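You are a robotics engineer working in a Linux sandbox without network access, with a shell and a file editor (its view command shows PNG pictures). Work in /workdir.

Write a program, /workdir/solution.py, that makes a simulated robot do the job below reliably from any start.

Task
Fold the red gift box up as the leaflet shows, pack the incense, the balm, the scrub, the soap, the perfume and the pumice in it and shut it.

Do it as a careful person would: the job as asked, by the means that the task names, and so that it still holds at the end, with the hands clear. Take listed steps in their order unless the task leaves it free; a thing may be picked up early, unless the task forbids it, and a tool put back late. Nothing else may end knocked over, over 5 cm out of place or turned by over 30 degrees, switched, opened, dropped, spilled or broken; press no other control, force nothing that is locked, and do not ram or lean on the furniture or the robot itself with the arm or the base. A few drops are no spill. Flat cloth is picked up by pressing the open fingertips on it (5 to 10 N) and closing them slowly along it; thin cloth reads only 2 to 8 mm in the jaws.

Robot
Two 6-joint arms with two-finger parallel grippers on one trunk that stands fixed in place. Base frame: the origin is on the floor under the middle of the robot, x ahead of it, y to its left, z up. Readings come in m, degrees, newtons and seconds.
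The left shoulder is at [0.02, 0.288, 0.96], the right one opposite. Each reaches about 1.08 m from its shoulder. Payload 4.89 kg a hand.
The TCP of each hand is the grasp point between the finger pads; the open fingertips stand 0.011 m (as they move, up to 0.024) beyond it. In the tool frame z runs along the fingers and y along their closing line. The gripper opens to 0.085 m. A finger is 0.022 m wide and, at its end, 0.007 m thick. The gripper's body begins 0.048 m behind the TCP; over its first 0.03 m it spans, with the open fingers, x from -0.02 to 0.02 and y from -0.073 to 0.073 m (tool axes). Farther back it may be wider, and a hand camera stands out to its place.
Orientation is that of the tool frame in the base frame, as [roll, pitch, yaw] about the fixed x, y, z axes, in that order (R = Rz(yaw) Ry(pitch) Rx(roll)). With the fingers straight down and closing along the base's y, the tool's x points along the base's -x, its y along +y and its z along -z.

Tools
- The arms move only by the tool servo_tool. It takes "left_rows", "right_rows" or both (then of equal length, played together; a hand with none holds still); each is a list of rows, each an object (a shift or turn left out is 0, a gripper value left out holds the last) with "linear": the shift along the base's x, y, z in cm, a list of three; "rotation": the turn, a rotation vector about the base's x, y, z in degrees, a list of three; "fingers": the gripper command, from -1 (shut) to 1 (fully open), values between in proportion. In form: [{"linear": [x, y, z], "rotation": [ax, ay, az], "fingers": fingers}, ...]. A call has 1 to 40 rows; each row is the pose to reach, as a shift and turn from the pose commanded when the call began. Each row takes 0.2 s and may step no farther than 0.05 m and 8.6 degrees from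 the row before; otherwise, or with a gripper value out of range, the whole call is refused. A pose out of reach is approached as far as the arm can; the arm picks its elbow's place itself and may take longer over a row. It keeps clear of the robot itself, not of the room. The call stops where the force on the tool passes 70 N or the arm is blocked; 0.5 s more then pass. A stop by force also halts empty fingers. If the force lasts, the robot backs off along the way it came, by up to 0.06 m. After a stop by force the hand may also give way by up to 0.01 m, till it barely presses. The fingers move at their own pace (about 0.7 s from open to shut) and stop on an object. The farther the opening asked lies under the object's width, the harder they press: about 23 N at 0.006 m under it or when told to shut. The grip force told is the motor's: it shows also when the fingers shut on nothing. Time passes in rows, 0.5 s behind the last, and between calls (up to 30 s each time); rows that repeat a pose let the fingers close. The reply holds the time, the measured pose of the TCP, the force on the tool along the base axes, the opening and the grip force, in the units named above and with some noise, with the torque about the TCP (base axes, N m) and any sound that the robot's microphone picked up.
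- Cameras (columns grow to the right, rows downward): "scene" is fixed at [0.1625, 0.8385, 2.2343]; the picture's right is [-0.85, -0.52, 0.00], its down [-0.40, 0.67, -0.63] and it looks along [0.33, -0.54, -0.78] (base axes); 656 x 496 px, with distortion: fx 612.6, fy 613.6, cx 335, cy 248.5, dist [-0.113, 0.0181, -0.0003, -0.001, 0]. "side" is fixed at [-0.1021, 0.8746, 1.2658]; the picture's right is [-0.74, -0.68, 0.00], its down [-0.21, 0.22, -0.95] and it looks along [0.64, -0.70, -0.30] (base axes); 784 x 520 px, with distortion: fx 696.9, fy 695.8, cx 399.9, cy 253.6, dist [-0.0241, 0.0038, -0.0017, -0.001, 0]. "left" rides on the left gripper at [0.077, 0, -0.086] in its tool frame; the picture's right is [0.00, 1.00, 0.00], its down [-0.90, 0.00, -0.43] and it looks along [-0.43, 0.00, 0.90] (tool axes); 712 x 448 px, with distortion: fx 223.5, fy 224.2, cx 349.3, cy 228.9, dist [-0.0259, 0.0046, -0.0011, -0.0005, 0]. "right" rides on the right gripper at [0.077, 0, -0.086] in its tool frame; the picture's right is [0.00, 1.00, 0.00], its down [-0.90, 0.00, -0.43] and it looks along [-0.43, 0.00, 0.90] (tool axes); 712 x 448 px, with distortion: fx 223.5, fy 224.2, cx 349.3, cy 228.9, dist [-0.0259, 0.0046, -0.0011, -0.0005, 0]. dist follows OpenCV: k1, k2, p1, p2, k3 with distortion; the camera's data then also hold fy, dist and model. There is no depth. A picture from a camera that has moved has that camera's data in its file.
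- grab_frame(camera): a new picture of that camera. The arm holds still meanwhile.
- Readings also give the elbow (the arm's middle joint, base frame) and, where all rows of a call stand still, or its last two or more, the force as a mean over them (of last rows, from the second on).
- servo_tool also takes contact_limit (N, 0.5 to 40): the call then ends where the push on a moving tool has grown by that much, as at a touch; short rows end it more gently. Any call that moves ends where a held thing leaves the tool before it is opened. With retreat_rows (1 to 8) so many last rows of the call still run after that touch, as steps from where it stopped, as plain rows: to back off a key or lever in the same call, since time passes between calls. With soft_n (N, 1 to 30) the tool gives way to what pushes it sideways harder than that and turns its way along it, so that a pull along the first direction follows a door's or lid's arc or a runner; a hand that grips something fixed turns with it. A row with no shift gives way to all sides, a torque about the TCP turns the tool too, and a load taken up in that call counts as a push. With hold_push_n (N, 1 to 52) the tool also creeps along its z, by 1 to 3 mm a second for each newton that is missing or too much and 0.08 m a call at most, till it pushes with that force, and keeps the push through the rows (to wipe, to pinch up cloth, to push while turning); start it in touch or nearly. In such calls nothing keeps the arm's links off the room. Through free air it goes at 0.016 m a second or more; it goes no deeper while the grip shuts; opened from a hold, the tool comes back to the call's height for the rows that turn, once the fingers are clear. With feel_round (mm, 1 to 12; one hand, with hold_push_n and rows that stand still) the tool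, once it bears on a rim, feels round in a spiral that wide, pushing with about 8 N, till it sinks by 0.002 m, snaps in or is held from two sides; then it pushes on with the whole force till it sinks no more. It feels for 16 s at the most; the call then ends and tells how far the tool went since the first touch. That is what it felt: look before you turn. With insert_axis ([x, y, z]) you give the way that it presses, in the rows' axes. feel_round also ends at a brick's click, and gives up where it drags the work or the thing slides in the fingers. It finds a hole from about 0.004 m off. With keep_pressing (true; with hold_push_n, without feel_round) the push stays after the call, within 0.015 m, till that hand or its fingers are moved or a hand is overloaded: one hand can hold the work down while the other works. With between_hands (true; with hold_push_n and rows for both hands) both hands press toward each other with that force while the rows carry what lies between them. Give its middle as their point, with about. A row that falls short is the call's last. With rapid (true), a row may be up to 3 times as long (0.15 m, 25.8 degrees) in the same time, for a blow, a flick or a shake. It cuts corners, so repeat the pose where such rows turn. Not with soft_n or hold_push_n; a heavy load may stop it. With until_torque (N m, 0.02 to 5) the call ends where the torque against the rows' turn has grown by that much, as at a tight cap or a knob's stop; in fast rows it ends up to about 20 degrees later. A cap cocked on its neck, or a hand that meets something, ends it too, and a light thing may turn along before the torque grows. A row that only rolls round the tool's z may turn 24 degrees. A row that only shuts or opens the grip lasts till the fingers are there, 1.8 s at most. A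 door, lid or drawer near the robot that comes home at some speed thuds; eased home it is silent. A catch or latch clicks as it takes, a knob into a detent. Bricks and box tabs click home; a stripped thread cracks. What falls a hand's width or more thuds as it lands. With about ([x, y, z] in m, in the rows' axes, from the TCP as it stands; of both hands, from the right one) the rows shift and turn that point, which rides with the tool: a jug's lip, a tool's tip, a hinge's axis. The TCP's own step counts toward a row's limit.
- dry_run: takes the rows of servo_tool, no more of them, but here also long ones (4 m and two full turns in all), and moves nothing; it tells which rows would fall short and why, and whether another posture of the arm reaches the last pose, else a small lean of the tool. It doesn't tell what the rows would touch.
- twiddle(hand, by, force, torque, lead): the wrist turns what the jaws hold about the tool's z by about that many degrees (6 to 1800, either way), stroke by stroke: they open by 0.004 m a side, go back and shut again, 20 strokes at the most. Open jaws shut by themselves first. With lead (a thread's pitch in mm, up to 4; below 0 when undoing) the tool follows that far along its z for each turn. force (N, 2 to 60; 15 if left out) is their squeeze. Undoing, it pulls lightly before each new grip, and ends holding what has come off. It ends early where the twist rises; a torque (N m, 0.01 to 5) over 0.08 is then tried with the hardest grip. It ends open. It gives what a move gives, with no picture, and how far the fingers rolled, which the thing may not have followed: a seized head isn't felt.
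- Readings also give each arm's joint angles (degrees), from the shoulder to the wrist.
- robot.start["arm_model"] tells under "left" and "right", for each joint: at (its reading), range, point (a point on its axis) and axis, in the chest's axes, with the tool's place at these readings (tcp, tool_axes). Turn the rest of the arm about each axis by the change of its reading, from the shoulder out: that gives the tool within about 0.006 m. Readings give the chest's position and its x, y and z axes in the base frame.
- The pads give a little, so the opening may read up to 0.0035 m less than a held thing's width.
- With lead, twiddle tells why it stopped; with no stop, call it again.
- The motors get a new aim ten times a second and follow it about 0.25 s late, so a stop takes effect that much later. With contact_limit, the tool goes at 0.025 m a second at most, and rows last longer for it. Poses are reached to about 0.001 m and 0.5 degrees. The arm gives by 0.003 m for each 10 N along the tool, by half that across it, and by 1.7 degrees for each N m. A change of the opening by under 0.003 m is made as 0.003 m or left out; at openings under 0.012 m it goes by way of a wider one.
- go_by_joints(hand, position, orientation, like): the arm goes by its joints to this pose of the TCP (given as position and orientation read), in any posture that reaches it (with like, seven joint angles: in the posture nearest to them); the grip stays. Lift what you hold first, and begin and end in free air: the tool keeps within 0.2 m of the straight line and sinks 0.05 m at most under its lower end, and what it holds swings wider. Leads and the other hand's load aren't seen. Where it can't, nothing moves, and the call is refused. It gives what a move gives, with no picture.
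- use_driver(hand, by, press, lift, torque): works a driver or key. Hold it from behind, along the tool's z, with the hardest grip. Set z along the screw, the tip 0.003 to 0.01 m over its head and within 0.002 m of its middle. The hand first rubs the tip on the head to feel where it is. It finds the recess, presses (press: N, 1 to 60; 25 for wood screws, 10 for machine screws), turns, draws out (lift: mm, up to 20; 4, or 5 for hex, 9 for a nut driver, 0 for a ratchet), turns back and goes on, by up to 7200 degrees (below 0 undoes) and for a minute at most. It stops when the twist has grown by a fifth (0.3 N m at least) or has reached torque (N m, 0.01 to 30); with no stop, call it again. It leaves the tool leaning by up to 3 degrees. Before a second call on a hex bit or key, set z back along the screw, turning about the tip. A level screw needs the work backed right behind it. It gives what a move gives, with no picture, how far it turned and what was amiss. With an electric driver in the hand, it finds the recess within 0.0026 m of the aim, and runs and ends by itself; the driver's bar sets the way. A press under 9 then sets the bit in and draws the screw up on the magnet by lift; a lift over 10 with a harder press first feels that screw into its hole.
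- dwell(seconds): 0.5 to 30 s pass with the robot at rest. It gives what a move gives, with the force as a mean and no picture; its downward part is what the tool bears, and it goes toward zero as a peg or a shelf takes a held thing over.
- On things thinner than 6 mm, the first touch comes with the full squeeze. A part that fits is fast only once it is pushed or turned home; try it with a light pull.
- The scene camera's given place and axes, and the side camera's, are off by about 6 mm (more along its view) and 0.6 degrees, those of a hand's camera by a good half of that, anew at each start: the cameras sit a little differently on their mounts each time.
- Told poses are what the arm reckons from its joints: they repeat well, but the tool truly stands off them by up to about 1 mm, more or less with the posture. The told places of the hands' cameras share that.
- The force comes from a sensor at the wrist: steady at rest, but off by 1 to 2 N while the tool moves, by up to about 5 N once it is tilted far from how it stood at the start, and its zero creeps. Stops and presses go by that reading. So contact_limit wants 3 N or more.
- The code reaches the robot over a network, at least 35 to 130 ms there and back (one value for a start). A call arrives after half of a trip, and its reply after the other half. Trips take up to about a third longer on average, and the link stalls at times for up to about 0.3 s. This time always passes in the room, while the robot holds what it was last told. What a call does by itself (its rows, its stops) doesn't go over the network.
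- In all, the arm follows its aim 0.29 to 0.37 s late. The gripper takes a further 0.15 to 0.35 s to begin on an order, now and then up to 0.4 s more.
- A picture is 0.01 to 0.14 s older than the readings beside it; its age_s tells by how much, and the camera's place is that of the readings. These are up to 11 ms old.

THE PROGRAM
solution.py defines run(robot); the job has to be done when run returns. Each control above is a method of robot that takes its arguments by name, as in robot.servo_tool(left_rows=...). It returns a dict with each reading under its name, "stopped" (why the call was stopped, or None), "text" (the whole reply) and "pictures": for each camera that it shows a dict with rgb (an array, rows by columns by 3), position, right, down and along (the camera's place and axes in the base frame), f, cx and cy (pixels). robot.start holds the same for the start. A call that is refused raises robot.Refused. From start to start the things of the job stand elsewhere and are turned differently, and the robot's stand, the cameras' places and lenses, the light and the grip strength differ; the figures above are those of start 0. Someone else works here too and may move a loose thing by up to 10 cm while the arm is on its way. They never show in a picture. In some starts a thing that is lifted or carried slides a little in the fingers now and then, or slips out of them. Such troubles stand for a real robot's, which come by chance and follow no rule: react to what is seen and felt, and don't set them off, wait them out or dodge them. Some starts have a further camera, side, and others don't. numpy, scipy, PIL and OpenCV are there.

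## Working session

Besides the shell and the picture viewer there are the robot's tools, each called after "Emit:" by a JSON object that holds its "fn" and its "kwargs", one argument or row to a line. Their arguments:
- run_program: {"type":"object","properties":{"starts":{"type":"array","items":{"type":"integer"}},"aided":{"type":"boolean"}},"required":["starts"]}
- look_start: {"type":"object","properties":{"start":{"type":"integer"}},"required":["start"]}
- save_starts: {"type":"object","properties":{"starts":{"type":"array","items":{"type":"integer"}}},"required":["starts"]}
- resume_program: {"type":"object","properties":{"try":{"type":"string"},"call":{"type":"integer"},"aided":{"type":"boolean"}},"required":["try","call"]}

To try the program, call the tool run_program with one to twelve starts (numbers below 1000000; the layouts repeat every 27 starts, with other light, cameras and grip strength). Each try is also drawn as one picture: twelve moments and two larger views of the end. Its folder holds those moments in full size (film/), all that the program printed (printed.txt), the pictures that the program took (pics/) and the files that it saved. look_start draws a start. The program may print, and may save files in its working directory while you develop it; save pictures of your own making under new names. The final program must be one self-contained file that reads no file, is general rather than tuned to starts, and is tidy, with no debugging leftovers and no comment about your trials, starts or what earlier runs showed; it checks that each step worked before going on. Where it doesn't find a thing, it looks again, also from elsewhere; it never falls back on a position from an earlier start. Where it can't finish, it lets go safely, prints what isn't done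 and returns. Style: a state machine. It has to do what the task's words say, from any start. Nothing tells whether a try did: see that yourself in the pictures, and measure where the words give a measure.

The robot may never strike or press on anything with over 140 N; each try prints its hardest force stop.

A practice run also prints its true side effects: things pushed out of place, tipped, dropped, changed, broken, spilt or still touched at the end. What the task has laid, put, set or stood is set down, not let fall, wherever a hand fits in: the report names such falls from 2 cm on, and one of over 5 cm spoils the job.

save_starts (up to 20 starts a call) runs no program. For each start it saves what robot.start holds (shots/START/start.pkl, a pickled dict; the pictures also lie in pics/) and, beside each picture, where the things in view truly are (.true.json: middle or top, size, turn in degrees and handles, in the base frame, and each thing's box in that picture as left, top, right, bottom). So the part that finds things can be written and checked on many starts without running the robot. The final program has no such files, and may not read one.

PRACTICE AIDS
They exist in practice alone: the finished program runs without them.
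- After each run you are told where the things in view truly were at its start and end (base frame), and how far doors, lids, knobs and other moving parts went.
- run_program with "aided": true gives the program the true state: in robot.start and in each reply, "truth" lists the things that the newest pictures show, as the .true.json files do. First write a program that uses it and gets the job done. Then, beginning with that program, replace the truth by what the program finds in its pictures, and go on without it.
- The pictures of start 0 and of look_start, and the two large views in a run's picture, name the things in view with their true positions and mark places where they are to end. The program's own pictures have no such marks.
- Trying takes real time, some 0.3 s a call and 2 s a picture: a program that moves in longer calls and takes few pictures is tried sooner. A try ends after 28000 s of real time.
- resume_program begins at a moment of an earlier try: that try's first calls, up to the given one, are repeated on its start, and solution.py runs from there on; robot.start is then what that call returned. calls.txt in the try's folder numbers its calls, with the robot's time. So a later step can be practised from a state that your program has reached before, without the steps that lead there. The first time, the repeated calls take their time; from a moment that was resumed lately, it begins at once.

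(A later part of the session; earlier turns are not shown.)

Emit:
{"fn": "resume_program", "kwargs": {
  "try": "031_start3",
  "call": 264,
  "aided": true
}}

```text
start 3: the program ran to its end; ended at 680 s after 17 calls; force stops 0; side effects: none; picture: runs/032_start3/film.png
truly, at the start (base frame, m): red gift box middle [0.755, 0.047, 0.741], turned -175.0 degrees; incense middle [1.02, 0.349, 0.751], turned 4.0 degrees; red gift box inside top [0.755, 0.045, 0.743], turned -175.0 degrees; balm middle [0.828, 0.366, 0.751], turned 72.0 degrees; scrub middle [0.908, 0.261, 0.751], turned 23.0 degrees; soap middle [0.93, -0.348, 0.75], turned -129.0 degrees; perfume middle [0.732, -0.415, 0.751], turned -44.0 degrees; pumice middle [0.83, -0.407, 0.749], turned -4.0 degrees; red gift box right lid wing middle [0.658, -0.173, 0.741], turned to 0.0 degrees (shut 90.0, open 0.0); red gift box lid flap middle [0.782, -0.256, 0.741], turned to 0.0 degrees (shut 90.0, open 0.0); red gift box right back ear middle [0.639, -0.069, 0.741], turned to 0.0 degrees (shut 90.0, open 0.0); red gift box lid middle [0.773, -0.159, 0.741], turned to 0.0 degrees (shut 90.0, open 0.0); red gift box right front ear middle [0.62, 0.143, 0.741], turned to -0.0 degrees (shut 90.0, open 0.0); red gift box inner wall middle [0.741, 0.208, 0.741], turned to -0.0 degrees (shut 90.0, open 0.0); red gift box back wall middle [0.764, -0.059, 0.741], turned to -0.0 degrees (shut 90.0, open 0.0); red gift box wall top middle [0.743, 0.181, 0.741], turned to -0.0 degrees (shut 90.0, open 0.0)
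truly, at the end (base frame, m): red gift box middle [0.685, 0.048, 0.741], turned -179.0 degrees; incense middle [1.02, 0.349, 0.751], turned 4.0 degrees; balm middle [0.828, 0.366, 0.751], turned 72.0 degrees; scrub middle [0.908, 0.261, 0.751], turned 23.0 degrees; soap middle [0.93, -0.348, 0.75], turned -129.0 degrees; perfume middle [0.732, -0.415, 0.751], turned -44.0 degrees; pumice middle [0.83, -0.407, 0.749], turned -4.0 degrees; red gift box back wall middle [0.686, -0.035, 0.766], turned to 87.6 degrees (shut 90.0, open 0.0); red gift box wall top middle [0.684, 0.126, 0.79], turned to 92.4 degrees (shut 90.0, open 0.0); red gift box left back ear middle [0.76, -0.03, 0.765], turned to 89.5 degrees (shut 90.0, open 0.0); red gift box lid middle [0.685, 0.041, 0.787], turned to 94.8 degrees (shut 90.0, open 0.0); red gift box inner wall middle [0.684, 0.123, 0.766], turned to 87.6 degrees (shut 90.0, open 0.0); red gift box front wall middle [0.684, 0.13, 0.766], turned to 89.5 degrees (shut 90.0, open 0.0); red gift box lid flap middle [0.684, 0.118, 0.764], turned to 83.8 degrees (shut 90.0, open 0.0); red gift box right lid wing middle [0.588, 0.042, 0.768], turned to 89.9 degrees (shut 90.0, open 0.0); red gift box left lid wing middle [0.781, 0.044, 0.768], turned to 93.2 degrees (shut 90.0, open 0.0)
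truly, parts that move: red gift box right lid wing turns from 90 (shut) to 0 (open) degrees: 0 at the start, 0 to 90.7 on the way, 89.9 at the end; red gift box lid flap turns from 90 (shut) to 0 (open) degrees: 0 at the start, 0 to 102.7 on the way, 83.8 at the end; red gift box right back ear turns from 90 (shut) to 0 (open) degrees: 0 at the start, 0 to 90 on the way, 89.4 at the end; red gift box lid turns from 90 (shut) to 0 (open) degrees: 0 at the start, 0 to 94.9 on the way, 94.8 at the end; red gift box right front ear turns from 90 (shut) to 0 (open) degrees: -0 at the start, -0 to -0 on the way, -0 at the end; red gift box inner wall turns from 90 (shut) to 0 (open) degrees: -0 at the start, -0 to 87.6 on the way, 87.6 at the end; red gift box back wall turns from 90 (shut) to 0 (open) degrees: -0 at the start, -0.1 to 90.5 on the way, 87.6 at the end; red gift box wall top turns from 90 (shut) to 0 (open) degrees: -0 at the start, -0 to 93.3 on the way, 92.4 at the end
[start] t=565.9  [0.685, 0.048, 0.741] -179.0 0 rbe=89 lbe=90 fw=90 wt=92 iw=88 bw=88 lid=95 flap=84 lw=93
[up] t=569.1 [-0.1  0.1 -0.2] [0.685, 0.048, 0.741] -179.0 0 rbe=89 lbe=90 fw=90 wt=92 iw=88 bw=88 lid=95 flap=84 rw=90
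[up] t=570.7 [ 0.3 -0.  -0.8] [0.685, 0.048, 0.741] -179.0 0 rbe=89 lbe=90 fw=90 wt=92 iw=88 bw=88 lid=95 flap=84 rw=90
[up] t=572.3 [-0.2  0.1 -0.7] [0.685, 0.048, 0.741] -179.0 0 rbe=89 lbe=90 fw=90 wt=92 iw=88 bw=88 lid=95 flap=84 rw=90
[up] t=574.0 [-0.4 -0.5 -0.7] [0.685, 0.048, 0.741] -179.0 0 rbe=89 lbe=90 fw=90 wt=92 iw=88 bw=88 lid=95 flap=84 rw=90
[up] t=576.0 [-0.  -0.  -0.3] [0.685, 0.048, 0.741] -179.0 0 rs=90 ls=91 rbe=89 lbe=90 wt=92 bw=88 lid=95 rw=90 lw=93
[end] t=576.0  [0.685, 0.048, 0.741] -179.0 0 rs=90 ls=91 rbe=89 lbe=90 wt=92 bw=88 lid=95 rw=90 lw=93
{'name': 'red gift box lid', 'centre': [0.685, 0.041, 0.787], 'moves': 'turns', 'axis': [-1.0, -0.01, 0.0], 'pivot': [0.686, -0.036, 0.79], 'now': 94.8, 'shut_open': [90.0, 0.0]}
[end] t=588.5  [0.685, 0.048, 0.741] -179.0 0 rbe=89 lbe=90 fw=90 wt=92 iw=88 bw=88 lid=95 flap=84 rw=90
[end] t=588.5  [0.685, 0.048, 0.741] -179.0 0 rbe=89 lbe=90 fw=90 wt=92 iw=88 bw=88 lid=95 flap=84 rw=90
{'back wall': 87.6, 'wall top': 92.4, 'right back ear': 89.4, 'left back ear': 89.5, 'lid': 94.8, 'inner wall': 87.6, 'front wall': 89.5, 'lid flap': 83.8, 'right lid wing': 89.9}
[end] t=588.5  [0.685, 0.048, 0.741] -179.0 0 rbe=89 lbe=90 fw=90 wt=92 iw=88 bw=88 lid=95 flap=84 rw=90
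{'back wall': 87.6, 'wall top': 92.4, 'right back ear': 89.4, 'left back ear': 89.5, 'lid': 94.8, 'inner wall': 87.6, 'front wall': 89.5, 'lid flap': 83.8, 'right lid wing': 89.9}
[end] t=588.5  [0.685, 0.048, 0.741] -179.0 0 rbe=89 lbe=90 fw=90 wt=92 iw=88 bw=88 lid=95 flap=84 rw=90
{'back wall': 87.6, 'wall top': 92.4, 'right back ear': 89.4, 'left back ear': 89.5, 'lid': 94.8, 'inner wall': 87.6, 'front wall': 89.5, 'lid flap': 83.8, 'right lid wing': 89.9}
```

```bash
cd /workdir && ls -la . src dev && cat mk.sh last.sh
```

```text
.:
total 80
drwxr-xr-x  9 agent agent  4096 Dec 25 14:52 .
drwxr-xr-x 22 root  root   4096 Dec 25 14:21 ..
drwxr-xr-x  2 agent agent  4096 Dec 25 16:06 __pycache__
drwxr-xr-x  2 agent agent  4096 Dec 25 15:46 dev
-rwxr-xr-x  1 agent agent   126 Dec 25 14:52 last.sh
-rwxr-xr-x  1 agent agent    99 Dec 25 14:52 mk.sh
drwxr-xr-x  2 agent agent  4096 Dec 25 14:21 pics
drwxr-xr-x 32 agent agent  4096 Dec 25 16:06 runs
drwxr-xr-x 29 agent agent  4096 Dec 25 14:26 shots
-rw-r--r--  1 agent agent 31459 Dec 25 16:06 solution.py
drwxr-xr-x  2 agent agent  4096 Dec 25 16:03 src
drwxr-xr-x  3 agent agent  4096 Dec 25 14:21 start0

dev:
total 8620
drwxr-xr-x 2 agent agent    4096 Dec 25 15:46 .
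drwxr-xr-x 9 agent agent    4096 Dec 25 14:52 ..
-rw-r--r-- 1 agent agent  514544 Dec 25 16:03 a.png
-rw-r--r-- 1 agent agent 2019300 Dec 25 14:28 b.png
-rw-r--r-- 1 agent agent    1763 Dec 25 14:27 base.py
-rw-r--r-- 1 agent agent     716 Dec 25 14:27 e1.py
-rw-r--r-- 1 agent agent    1860 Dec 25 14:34 e2.py
-rw-r--r-- 1 agent agent    1724 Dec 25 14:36 e3.py
-rw-r--r-- 1 agent agent    3628 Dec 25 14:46 e4.py
-rw-r--r-- 1 agent agent    2026 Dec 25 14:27 hands.py
-rw-r--r-- 1 agent agent    1562 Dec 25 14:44 kin.py
-rw-r--r-- 1 agent agent 2566910 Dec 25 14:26 m1.png
-rw-r--r-- 1 agent agent 3666241 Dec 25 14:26 m2.png
-rw-r--r-- 1 agent agent     798 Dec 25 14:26 montage.py
-rw-r--r-- 1 agent agent     785 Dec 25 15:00 rect.py
-rw-r--r-- 1 agent agent     476 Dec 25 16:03 t1.py
-rw-r--r-- 1 agent agent     770 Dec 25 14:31 tru.py

src:
total 48
drwxr-xr-x 2 agent agent  4096 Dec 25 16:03 .
drwxr-xr-x 9 agent agent  4096 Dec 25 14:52 ..
-rw-r--r-- 1 agent agent  1477 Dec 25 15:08 a_geom.py
-rw-r--r-- 1 agent agent  7549 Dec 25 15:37 b_arms.py
-rw-r--r-- 1 agent agent 18031 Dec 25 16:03 c_fold.py
-rw-r--r-- 1 agent agent  3782 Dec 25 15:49 x_dev.py
-rw-r--r-- 1 agent agent   620 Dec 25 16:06 z_run.py
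#!/bin/bash
cd /workdir; cat src/[a-z]_*.py > solution.py; python3 -m py_compile solution.py; date
#!/bin/bash
cd /workdir; d=$(ls -d runs/* | tail -1); echo $d; cat $d/printed.txt | cut -c1-${2:-220} | tail -${1:-100}; date
```

```bash
cd /workdir && cat src/a_geom.py src/b_arms.py
```

```text
import re
from collections import namedtuple

import cv2
import numpy as np
from scipy.optimize import least_squares
from scipy.spatial.transform import Rotation

HANDS = ("left", "right")
UP = np.array([0.0, 0.0, 1.0])
Pose = namedtuple("Pose", "p R w")  # TCP position, tool axes as columns, opening


class Trouble(Exception):
    """A step did not work."""


def unit(v):
    v = np.asarray(v, float)
    return v / np.linalg.norm(v)


def turn(axis, degrees):
    return Rotation.from_rotvec(unit(axis) * np.radians(degrees)).as_matrix()


def cs(degrees):
    return np.cos(np.radians(degrees)), np.sin(np.radians(degrees))


def tool_axes(fingers, camera):
    """Tool orientation from where the fingers point and the side that the camera is on."""
    z = unit(fingers)
    x = unit(camera - z * (camera @ z))
    return np.column_stack([x, np.cross(z, x), z])


def tip_reach(opening):
    """How far the fingertips stand beyond the TCP; they swing forward as they close."""
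    return np.sqrt(0.0575 ** 2 - (opening / 2 - 0.0057) ** 2) - 0.033


def tips_at(point, R, opening):
    """The pose that puts the middle between the two fingertips' ends at a point."""
    return Pose(point - R[:, 2] * tip_reach(opening), R, opening)


def shifted(pose, by):
    return pose._replace(p=pose.p + by)


def steps(a, b, size):
    """Values after a, up to and including b, at most `size` apart."""
    return np.linspace(a, b, int(np.ceil(abs(b - a) / size - 1e-9)) + 1)[1:]


class Chain:
    """One arm's kinematics, from the robot's own arm model."""

    def __init__(self, model, chest):
        self.used = [i for i, axis in enumerate(model["axis"]) if any(axis)]
        self.angles, self.limits, self.axes = (np.array(model[key])[self.used] for key in ("at", "range", "axis"))
        self.points = np.array(model["point"])[self.used] + chest
        self.tcp, self.tool = np.array(model["tcp"]) + chest, np.array(model["tool_axes"]).T

    def forward(self, joints):
        R, shift, points, axes = np.eye(3), np.zeros(3), [], []
        for point, axis, change in zip(self.points, self.axes, joints - self.angles):
            points.append(R @ point + shift)
            axes.append(R @ axis)
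            joint = turn(axis, change)
            shift, R = shift + R @ (point - joint @ point), R @ joint
        return R @ self.tcp + shift, R @ self.tool, np.array(points), np.array(axes)

    def solve(self, pose):
        """Joint angles for a pose, or None where it is out of reach or near a joint's limit."""
        joints = self.angles.copy()
        for _ in range(40):
            p, R, points, axes = self.forward(joints)
            error = np.r_[pose.p - p, 0.3 * Rotation.from_matrix(pose.R @ R.T).as_rotvec()]
            if np.linalg.norm(error) < 2e-4:
                joints[5] = (joints[5] + 180) % 360 - 180
                inside = (joints > self.limits[:, 0] + 4) & (joints < self.limits[:, 1] - 4)
                return joints if inside.all() else None
            J = np.vstack([np.cross(axes, p - points).T, 0.3 * axes.T])
            change = np.degrees(J.T @ np.linalg.solve(J @ J.T + 1e-4 * np.eye(6), error))
            joints += change * min(1, 25 / np.abs(change[:5]).max())
        return None


class Arms:
    """Plays paths of absolute poses and keeps track of what each hand was last told."""

    def __init__(self, robot):
        self.robot = robot
        self.last = robot.start
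        self.aim = {hand: self.measured(hand) for hand in HANDS}
        self.pressing = {}
        self.chain = {hand: Chain(robot.start["arm_model"][hand], robot.start["chest position"]) for hand in HANDS}

    def measured(self, hand):
        R = Rotation.from_euler("xyz", self.last[hand + "_orientation"], degrees=True).as_matrix()
        return Pose(np.array(self.last[hand + "_position"]), R, self.last[hand + "_opening"])

    def force(self, hand):
        return np.array(self.last.get(hand + "_mean force") or self.last[hand + "_ft_force"])

    def sync(self, hand):
        """Go on from where the hand really is."""
        self.aim[hand] = self.measured(hand)._replace(w=self.aim[hand].w)

    def halfway(self, hand, goal):
        """An orientation on the way to a pose that keeps the wrist within its range."""
        chain = self.chain[hand]
        joints = chain.solve(goal)
        if joints is None:
            raise Trouble("the %s hand can't reach %s" % (hand, goal.p.round(3)))
        return chain.forward((joints + np.array(self.last[hand + "_joint angles"])[chain.used]) / 2)[1]

    def rows_through(self, hand, poses, step=0.04, swing=8.0):
        rows, a = [], self.aim[hand]
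        for b in poses:
            spin = Rotation.from_matrix(b.R @ a.R.T).as_rotvec()
            n = max(np.linalg.norm(b.p - a.p) / step, np.degrees(np.linalg.norm(spin)) / swing, 1)
            for t in steps(0, 1, 1 / n):
                rows.append(Pose(a.p + t * (b.p - a.p), Rotation.from_rotvec(t * spin).as_matrix() @ a.R, b.w))
            a = b
        return rows

    def _call(self, chunk, options):
        rows = {}
        for hand, poses in chunk.items():
            origin = self.aim[hand]
            rows[hand + "_rows"] = [{
                "linear": (100 * (pose.p - origin.p)).tolist(),
                "rotation": Rotation.from_matrix(pose.R @ origin.R.T).as_rotvec(degrees=True).tolist(),
                "fingers": float(np.clip(pose.w / 0.0425 - 1, -1, 1))} for pose in poses]
        self.last = self.robot.servo_tool(**rows, **options)
        for hand, poses in chunk.items():
            self.aim[hand] = poses[-1]
        return self.last["stopped"]

    def play(self, paths, carrying=False, **options):
        """Play rows for one or both hands. Returns why it stopped early, or None."""
        length = max(len(rows) for rows in paths.values())
        paths = {hand: rows + rows[-1:] * (length - len(rows)) for hand, rows in paths.items()}
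        while length:
            count = min(length, 40)
            for hand, rows in paths.items():
                turned = [Rotation.from_matrix(pose.R @ self.aim[hand].R.T).magnitude() for pose in rows[:count]]
                count = next((i for i, angle in enumerate(turned) if angle > 2.9), count)
            stop = self._call({hand: rows[:count] for hand, rows in paths.items()}, options)
            if stop:
                for hand in paths:
                    self.sync(hand)
                self.press_again([hand for hand in self.pressing if hand not in paths])
                if carrying or "left the tool" not in stop:
                    return stop
                count = min(int(re.search(r"row (\d+)", stop).group(1)), count)
                paths = {hand: self.rows_through(hand, rows[count - 1:]) for hand, rows in paths.items()}
                return self.play(paths, **options)
            for hand in paths:
                give = 0.012 + np.linalg.norm(self.force(hand)) / 1200
                if np.linalg.norm(self.measured(hand).p - self.aim[hand].p) > give:
                    self.sync(hand)
                    return "the %s hand fell short" % hand
            paths = {hand: rows[count:] for hand, rows in paths.items()}
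            length -= count
        return None

    def press_again(self, hands):
        """A stop of one hand makes the other give way too."""
        for hand in hands:
            self.sync(hand)
            self._call({hand: self.rows_through(hand, [self.pressing[hand]], step=0.005)}, {})

    def lean_on(self, hand, way, force, stiffness, reach):
        """Step along a direction until the hand pushes with a force. Returns how far it went to the first touch."""
        free, gone, push = self.force(hand), 0.0, 0.0
        while push < 0.85 * force:
            if gone > reach + force / stiffness:
                raise Trouble("the %s hand felt nothing to push on" % hand)
            step = (force - push) / stiffness
            self.move(hand, shifted(self.aim[hand], way * step), step=0.004, rest=3)
            gone, push = gone + step, (free - self.force(hand)) @ way
        return gone - push / stiffness

    def move(self, hand, *poses, step=0.04, swing=8.0, rest=0, **options):
        """Move one hand through poses; `rest` rows at the end stand still and give a mean force."""
        rows = self.rows_through(hand, poses, step, swing)
        stop = self.play({hand: rows + rows[-1:] * rest}, **options)
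        if stop:
            raise Trouble(stop)

    def arrive(self, hand, *poses, **options):
        """Move through free air and come to rest."""
        self.move(hand, *poses, rest=3, **options)
        self.sync(hand)

    def grip(self, hand, opening):
        self.move(hand, self.aim[hand]._replace(w=opening))

    def touch(self, hand, by, limit=4.0):
        """Feel along a shift until something is touched; tells whether it was."""
        rows = self.rows_through(hand, [shifted(self.aim[hand], by)], step=0.003)
        return self.play({hand: rows}, contact_limit=limit) is not None
```

```bash
cd /workdir && cat src/c_fold.py
```

```text
CARD = 0.003
FLOOR_U, FLOOR_V, EAR_V = 0.1015, 0.0815, 0.0783
WALL, WALL_TOP, INNER_WALL, SIDE = 0.049, 0.007, 0.046, 0.0490
LID_V, FLAP_V, WING_U, WING, FLAP = 0.1305, 0.2835, 0.097, 0.0395, 0.0405
HALF_FINGER, PAD = 0.011, 0.007


class Box:
    """The floor panel's frame on the table: U points to the robot, V to the lid."""

    def __init__(self, origin, V):
        self.origin, self.V = origin, V
        self.U = np.cross(V, UP) * np.sign(-V[1])
        self.axes = np.column_stack([self.U, V, UP])

    def at(self, u, v, z=0.0):
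        return self.origin + self.axes @ [u, v, z]


class Flap:
    """A panel that lies flat and is swung up by the sides of the fingers."""

    def __init__(self, hinge, out, length, along, camera, opening=0.05):
        self.hinge, self.out, self.length, self.along, self.camera = hinge, out, length, along, camera
        self.opening = opening

    def contact(self, angle, press, depth, lean=0.0):
        """Where a fingertip's leading corner goes: (outward, up) from the hinge."""
        c, s = cs(angle)
        edge = np.array([self.length * c + CARD / 2 * s, self.length * s - CARD / 2 * c])
        c, s = cs(min(90 - lean, angle) * 0 + max(90 - lean, angle))
        return edge - depth * np.array([c, s]) + press * np.array([-s, c])

    def pose(self, first, second, lean=0.0):
        half = self.along * (self.opening + PAD) / 2
        a = self.hinge + half + self.out * first[0] + UP * first[1]
        b = self.hinge - half + self.out * second[0] + UP * second[1]
        c, s = cs(lean)
        across = unit(np.cross(b - a, UP * c + self.out * s))
        across *= np.sign(across @ self.out)
        down = np.cross(across, unit(b - a))
        R = tool_axes(down * -np.sign(down[2]), across * np.sign(self.camera @ self.out))
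        return tips_at((a + b) / 2 + across * HALF_FINGER, R, self.opening)

    def both(self, angle, press, depth, lean=0.0):
        point = self.contact(angle, press, depth, lean)
        return self.pose(point, point, lean)


class Job:
    def __init__(self, robot):
        self.robot, self.arms = robot, Arms(robot)
        self.box = true_box(self)
        self.front, self.back = ("left", "right") if self.box.V[1] < 0 else ("right", "left")

    def park(self, hand):
        side = 1 if hand == "left" else -1
        self.over(hand, Pose(np.array([0.62, 0.36 * side, 0.92]), tool_axes(-UP, np.array([-1.0, 0, 0])), self.arms.aim[hand].w))

    def over(self, hand, pose, height=0.12):
        """Up, across and down to a pose."""
        now = self.arms.aim[hand]
        z = self.box.origin[2] + height
        a, b = [q._replace(p=np.append(q.p[:2], max(q.p[2], z))) for q in (now, pose)]
        self.arms.arrive(hand, a, Pose((a.p + b.p) / 2, self.arms.halfway(hand, pose), b.w), b, pose)

    def press(self, hand, force, stiffness):
        arms = self.arms
        if not arms.touch(hand, -0.016 * UP):
            raise Trouble("found nothing to press on")
        arms.lean_on(hand, -UP, force, stiffness, 0.006)
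        arms.pressing[hand] = arms.aim[hand]
        st(self, "press", hand)

    def hold(self, hand, u, v, force, toward=0.0, lean=26.0):
        box = self.box
        c, s = cs(lean)
        along = box.V * (1 if hand == self.back else -1)
        away = along * cs(toward)[0] + box.U * cs(toward)[1]
        R = tool_axes(-UP * c - away * s, box.U * cs(toward)[0] - along * cs(toward)[1])
        self.over(hand, tips_at(box.at(u, v, CARD + 0.008) + (UP * s - away * c) * PAD, R, 0.0))
        self.press(hand, force, 2100)

    def let_go(self, hand):
        self.arms.pressing.pop(hand, None)
        self.arms.arrive(hand, shifted(self.arms.aim[hand], 0.03 * UP), step=0.015)

    def drag(self, goal, front=-0.11):
        box, arms = self.box, self.arms
        spots = {self.front: (0.0, front), self.back: (0.0, 0.24)}
        R = tool_axes(-UP, box.U)
        for hand, (u, v) in spots.items():
            self.over(hand, tips_at(box.at(u, v, CARD + 0.008), R, 0.0))
            self.press(hand, 9, 3300)
        spin = np.degrees(np.arctan2(np.cross(box.V, goal.V)[2], box.V @ goal.V))
        way = max(np.linalg.norm(goal.at(*spot) - box.at(*spot)) for spot in spots.values())
        paths = {hand: [] for hand in spots}
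        for t in steps(0, 1, 0.012 / max(way, 0.024)):
            for hand in spots:
                pose, R = arms.aim[hand], turn(UP, t * spin)
                paths[hand].append(Pose(box.origin + t * (goal.origin - box.origin) + R @ (pose.p - box.origin), R @ pose.R, 0.0))
        st(self, "before", self.front)
        arms.pressing.clear()
        arms.play(paths)
        st(self, "dragged", self.front)
        arms.play({hand: [shifted(arms.aim[hand], z * UP) for z in (0.005, 0.02, 0.05)] for hand in spots})

    def lift_flat(self, hand, flap, press):
        """Get a finger below the edge of a flap that lies on the table."""
        arms = self.arms
        above = flap.pose(flap.contact(0, -0.007, -0.006), flap.contact(0, -0.013, -0.006))
        self.over(hand, above)
        arms.move(hand, shifted(above, -0.0055 * UP), rest=3)
        lower = 0.0005 - arms.lean_on(hand, -UP, 5, 3300, 0.005)
        arms.move(hand, shifted(above, (lower - 0.0057) * UP), shifted(above, (lower - 0.0057) * UP - 0.005 * flap.out), rest=3)
        st(self, "table", hand)
        outward = 0.002 - arms.lean_on(hand, -flap.out, 8, 3300, 0.010)
        st(self, "edge %.4f %.4f" % (lower, outward), hand)
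        flap.hinge = flap.hinge + UP * lower + flap.out * outward
        lift = np.degrees(0.0062 / flap.length)
        edge = lambda angle, by: flap.contact(angle, by, 0)
        path = [flap.pose(edge(0, by), edge(0, by - 0.006)) for by in (press, press)]
        path += [flap.pose(edge(angle, press), edge(0, press - 0.006)) for angle in steps(0, lift, lift / 3)]
        arms.move(hand, *path, rest=2)
        st(self, "A", hand)
        path = [flap.pose(edge(lift, press), edge(0, by)) for by in steps(press - 0.006, press, 0.002)]
        path += [flap.pose(edge(lift, by), edge(0, press)) for by in steps(press, press - 0.006, 0.002)]
        for angle in steps(lift, 4 * lift, lift / 2):
            lag = 0.006 * (4 - angle / lift) / 3
            path.append(flap.pose(flap.contact(angle, press - lag, 0.006 - lag), flap.contact(angle, press, 0.006)))
        arms.move(hand, *path, rest=2)
        st(self, "lifted", hand)
        return 4 * lift

    def swing(self, hand, flap, start, goal, press, depth=0.006, lean=(0, 0, 0)):
        size = np.degrees(0.005 / flap.length)
        pose = lambda angle, press: flap.both(angle, press, np.interp(angle, [60, 100], [depth, 0.010]), np.interp(angle, [0, 100, 160], lean))
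        self.arms.move(hand, *[pose(angle, np.interp(angle, [30, 60], [press, 0.002])) for angle in steps(start, goal, size)], rest=2)
        st(self, "swung", hand)
        path = [pose(angle, 0) for angle in steps(goal, 0.57 * (goal - 9) - 6, 2 * size)]
        self.arms.arrive(hand, *path, shifted(path[-1], 0.008 * flap.out + 0.015 * UP))
        st(self, "left", hand)

    def fold_overhang(self, hand, flap, goal, lean=50):
        self.over(hand, shifted(flap.both(0, 0, 0.012, lean), (0.022 if lean == 50 else 0.04) * flap.out))
        self.arms.move(hand, flap.both(0, 0, 0.012, lean), step=0.008)
        self.swing(hand, flap, 0, goal, 0.001, 0.012, (lean, 25, 0))

    def fold_sides(self):
        hand = self.front
        self.hold(self.back, 0.03, 0.0, 25, toward=35, lean=30)
        self.box = box = true_box(self)
        flap = Flap(box.at(-FLOOR_U, -0.035, CARD / 2), -box.U, SIDE, -box.V, box.U)
        self.swing(hand, flap, self.lift_flat(hand, flap, 0.0025), 150, 0.0025)
        self.let_go(self.back)
        self.park(hand)
        self.hold(self.back, -0.02, 0.02, 25)
        self.fold_overhang(hand, Flap(box.at(FLOOR_U, -0.03, CARD / 2), box.U, SIDE, -box.V, box.U, 0.0), 150)
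        self.let_go(self.back)

    def fold_ear(self, hand, su, sv):
        box, arms = self.box, self.arms
        c, s = cs(8)
        axis, inward = UP * c + su * box.U * s, UP * s - su * box.U * c
        hinge = box.at(su * FLOOR_U, sv * EAR_V, 0.007)

        def pose(angle):
            c, s = cs(angle)
            ear, behind = sv * box.V * c + inward * s, sv * box.V * s - inward * c
            R = tool_axes(-axis, behind + 0.25 * sv * box.V * (angle < 5))
            return tips_at(hinge + 0.036 * ear + (HALF_FINGER + CARD / 2) * behind, R, 0.0)
        self.over(hand, shifted(pose(0), 0.034 * su * box.U))
        arms.move(hand, pose(0), step=0.008)
        for a in (0, 45, 90, 135):
            arms.move(hand, *[pose(angle) for angle in steps(a, min(a + 45, 170), 7.6)], rest=2)
            st(self, "ear %d" % (a + 45), hand)
        arms.move(hand, *[pose(angle) for angle in steps(170, 80, 7.6)])
        arms.arrive(hand, *[shifted(pose(80), 0.015 * sv * box.V + z * UP) for z in (0, 0.06)])
        st(self, "ear left", hand)

    def fold_ears(self):
        for hand, holder, sv in ((self.back, self.front, 1), (self.front, self.back, -1)):
            self.park(hand)
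            self.hold(holder, 0.0, -sv * 0.105, 20)
            look(self, "ears")
            self.box = true_box(self)
            for su in (-1, 1):
                self.fold_ear(hand, su, sv)
            self.let_go(holder)

    def raise_front(self):
        self.park(self.front)
        self.hold(self.back, 0.0, 0.03, 25)
        look(self, "front")
        self.box = box = true_box(self)
        flap = Flap(box.at(0, -FLOOR_V, CARD / 2), -box.V, WALL + WALL_TOP + INNER_WALL, box.U, -box.V)
        self.swing(self.front, flap, self.lift_flat(self.front, flap, 0.002), 96, 0.002)

    def hold_side(self, hand):
        """Grip the far side upright, with the inner fingertip pressing on the floor."""
        box, arms = self.box, self.arms
        c, s = cs(25)
        R = turn(box.V, 2 * np.sign(np.cross(box.V, UP) @ box.U)) @ tool_axes(-UP * c - box.V * s, box.V)
        pose = lambda u, opening: tips_at(box.at(u, 0.02, CARD + 0.008 + HALF_FINGER * s), R, opening)
        self.over(hand, pose(-FLOOR_U - 0.002, 0.055))
        arms.arrive(hand, pose(-FLOOR_U + 0.0005, 0.0))
        st(self, "side gripped %.4f" % arms.measured(hand).w, hand)
        arms.lean_on(hand, -UP, 16, 2500, 0.006)
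        arms.pressing[hand] = arms.aim[hand]
        st(self, "side held %.4f" % arms.measured(hand).w, hand)

    def roll_front(self):
        box, arms, hand = self.box, self.arms, self.front
        opening = 0.042
        wall = Flap(box.at(0.005, -FLOOR_V, CARD / 2), -box.V, WALL + WALL_TOP + INNER_WALL, box.U, -box.V, opening)
        top = Flap(wall.hinge + WALL * UP, -box.V, WALL_TOP + INNER_WALL, box.U, -box.V, opening)
        self.over(hand, wall.both(22, 0, 0.010), height=0.14)
        arms.move(hand, *[wall.both(angle, 0.001, 0.010) for angle in steps(22, 90, 4)], rest=2)
        st(self, "wall", hand)
        arms.move(hand, *[top.both(angle, 0.002, 0.010) for angle in steps(90, 174, 5)], rest=2)
        st(self, "roll", hand)
        start = arms.aim[hand]
        pivot = start.p + box.U * (opening + PAD) / 2 + 0.007 * box.V
        sense = np.sign(np.cross(box.U, box.V)[2])
        turned = lambda R: Pose(pivot + R @ (start.p - pivot), R @ start.R, opening)
        arms.move(hand, *[turned(turn(UP, sense * angle)) for angle in steps(0, 90, 7.5)], rest=2)
        st(self, "turned", hand)
        u = (arms.aim[hand].p - box.origin) @ box.U
        pose = lambda outer, z, opening: tips_at(box.at(u, outer + opening / 2, z), arms.aim[hand].R, opening)
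        arms.move(hand, pose(-FLOOR_V - 0.006, 0.012, opening), step=0.004, rest=2)
        st(self, "down", hand)
        for outer, z, w in ((0.002, 0.014, 0.030), (0.002, 0.016, 0.020), (0.002, 0.018, 0.011), (-0.0034, 0.019, 0.0), (-0.0034, 0.014, 0.0)):
            arms.move(hand, pose(-FLOOR_V - outer, z, w), step=0.004, rest=4)
            st(self, "z %.3f w %.4f" % (z, arms.measured(hand).w), hand)

    def seat_tabs(self):
        box, arms, hand = self.box, self.arms, self.back
        arms.pressing.pop(hand, None)
        arms.move(hand, shifted(arms.aim[hand], 0.006 * UP)._replace(w=0.03), rest=3)
        arms.arrive(hand, shifted(arms.aim[hand], 0.07 * UP))
        st(self, "side free", hand)
        R = tool_axes(-UP * cs(25)[0] - box.V * cs(25)[1], box.V)
        ridge = tips_at(box.at(-0.075, -FLOOR_V + 0.007, 0.058), R, 0.0)
        arms.arrive(hand, shifted(ridge, 0.025 * UP), ridge)
        for force in (10, 10, 10, 10):
            arms.lean_on(hand, -UP, force, 2500, 0.008)
            st(self, "top %s" % ((arms.measured(hand).p - ridge.p) @ box.axes), hand)
        for i in range(3):
            arms.move(self.front, shifted(arms.aim[self.front], -0.004 * UP), rest=3)
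            st(self, "pull %s %s" % ((arms.measured(hand).p - ridge.p) @ box.axes, arms.force(hand)), self.front)
        arms.move(self.front, shifted(arms.aim[self.front], 0.012 * UP), rest=3)
        arms.grip(self.front, 0.02)
        st(self, "open", self.front)
        arms.arrive(self.front, shifted(arms.aim[self.front], 0.08 * UP))
        st(self, "front up", hand)
        arms.arrive(hand, shifted(arms.aim[hand], 0.05 * UP))
        st(self, "back up", hand)
        look(self, "front", "side", self.front)

    def crease_lid(self):
        hand, holder = self.back, self.front
        self.park(hand)
        self.hold(holder, 0.02, 0.1865, 25, toward=35, lean=30)
        look(self, "wings")
        self.box = box = true_box(self)
        flap = Flap(box.at(-WING_U, 0.2215, CARD / 2), -box.U, WING, box.V, box.U)
        self.swing(hand, flap, self.lift_flat(hand, flap, 0.0025), 178, 0.0025)
        self.let_go(holder)
        self.park(hand)
        self.hold(holder, -0.02, 0.18, 25)
        look(self, "wings")
        self.box = box = true_box(self)
        self.fold_overhang(hand, Flap(box.at(WING_U, 0.2215, CARD / 2), box.U, WING, box.V, box.U, 0.0), 178)
        look(self, "wings")

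    def crease_flap(self, goal):
        hand, holder, box = self.back, self.front, self.box
        flap = Flap(box.at(-0.02, FLAP_V, CARD / 2), box.V, FLAP, box.U, box.V)
        self.swing(hand, flap, self.lift_flat(hand, flap, 0.003), goal, 0.003)
        self.let_go(holder)

    def raise_back(self):
        hand, holder = self.back, self.front
        self.hold(holder, 0.0, 0.03, 25)
        look(self, "back")
        self.box = box = true_box(self)
        self.fold_overhang(hand, Flap(box.at(0.075, FLOOR_V, CARD / 2), box.V, FLAP_V - FLOOR_V, box.U, box.V, 0.0), 93, 20)
        look(self, "back", "side")

    def hold_rim(self, hand, force):
        box = self.box
        c, s = cs(40)
        R = tool_axes(-UP * c + box.V * s, -box.V)
        self.over(hand, tips_at(box.at(0.0, -FLOOR_V - 0.003, 0.062), R, 0.0))
        self.press(hand, force, 1800)

    def on_flap(self, ajar, bent, lean=10):
        """The pose whose fingertip corner lies on the tuck flap, for given angles of lid and flap."""
        box = self.box
        (c, s), (fc, fs), (lc, ls) = cs(ajar), cs(bent - ajar), cs(lean)
        v = FLOOR_V - (FLAP_V - LID_V) * c - 0.027 * fc - CARD / 2 * fs
        z = CARD / 2 + WALL + (FLAP_V - LID_V) * s - 0.027 * fs + CARD / 2 * fc
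        R = tool_axes(-UP * lc + box.V * ls, -box.V)
        return tips_at(box.at(0, v, z) + HALF_FINGER * R[:, 0], R, 0.0)

    def shut(self):
        hand, holder, box, arms = self.back, self.front, self.box, self.arms
        wall = Flap(box.at(0, FLOOR_V, CARD / 2), box.V, FLAP_V - FLOOR_V, box.U, box.V, 0.0)
        lid = Flap(wall.hinge + WALL * UP, box.V, FLAP_V - LID_V, box.U, box.V, 0.0)
        self.over(hand, shifted(wall.both(20, 0, 0.02, 25), 0.02 * box.V), height=0.24)
        arms.move(hand, *[wall.both(angle, 0, 0.02, 25) for angle in steps(20, 90, 4)], rest=2)
        st(self, "upright", hand)
        pose = lambda angle: lid.both(angle, 0, np.interp(angle, [110, 150], [0.02, 0.05]), 25)
        arms.move(hand, *[pose(angle) for angle in steps(90, 150, 3)], rest=2)
        look(self, "lid", "side")
        arms.pressing.clear()
        arms.move(holder, shifted(arms.aim[holder], 0.015 * UP), shifted(arms.aim[holder], 0.02 * UP - 0.05 * box.V))
        above = self.on_flap(40, 55)
        arms.arrive(holder, shifted(above, -0.06 * box.V), above)
        st(self, "free", hand)
        arms.move(holder, *[self.on_flap(angle, 58) for angle in steps(40, 25, 3)], rest=2)
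        st(self, "taken", holder)
        stop = tips_at(box.at(0, FLOOR_V + CARD / 2, 0.042) + HALF_FINGER * arms.aim[hand].R[:, 0], arms.aim[hand].R, 0.0)
        arms.arrive(hand, shifted(arms.aim[hand], 0.015 * UP), shifted(stop, 0.03 * UP + 0.02 * box.V), shifted(stop, 0.01 * box.V))
        arms.move(hand, stop, step=0.004, rest=2)
        st(self, "backed", hand)
        for ajar, bent in ((24, 70), (23, 82), (22, 94), (20, 104), (17, 106), (14, 104), (11, 99)):
            arms.move(holder, self.on_flap(ajar, bent), step=0.004, rest=2)
            st(self, "tuck %d %d %s" % (ajar, bent, arms.force(hand)), holder)
        arms.move(holder, shifted(arms.aim[holder], -0.012 * box.V + 0.004 * UP), step=0.004, rest=2)
        st(self, "off", holder)
        top = tips_at(box.at(0, -0.05, 0.095), tool_axes(-UP, -box.V), 0.0)
        arms.move(holder, shifted(top, -0.05 * box.V), top, rest=2)
        st(self, "above", holder)
        arms.move(holder, shifted(top, -0.040 * UP), step=0.005, rest=2)
        st(self, "down", holder)
        arms.lean_on(holder, -UP, 15, 3300, 0.008)
        st(self, "pressed", holder)
        arms.move(hand, shifted(arms.aim[hand], 0.02 * box.V), shifted(arms.aim[hand], 0.05 * box.V + 0.1 * UP), rest=2)
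        st(self, "unbacked", holder)
        for z in (0.006, 0.01, 0.03, 0.1):
            arms.move(holder, shifted(arms.aim[holder], z * UP), rest=2)
            st(self, "up", holder)
        self.robot.dwell(seconds=20)
        look(self, "end", "side")
```

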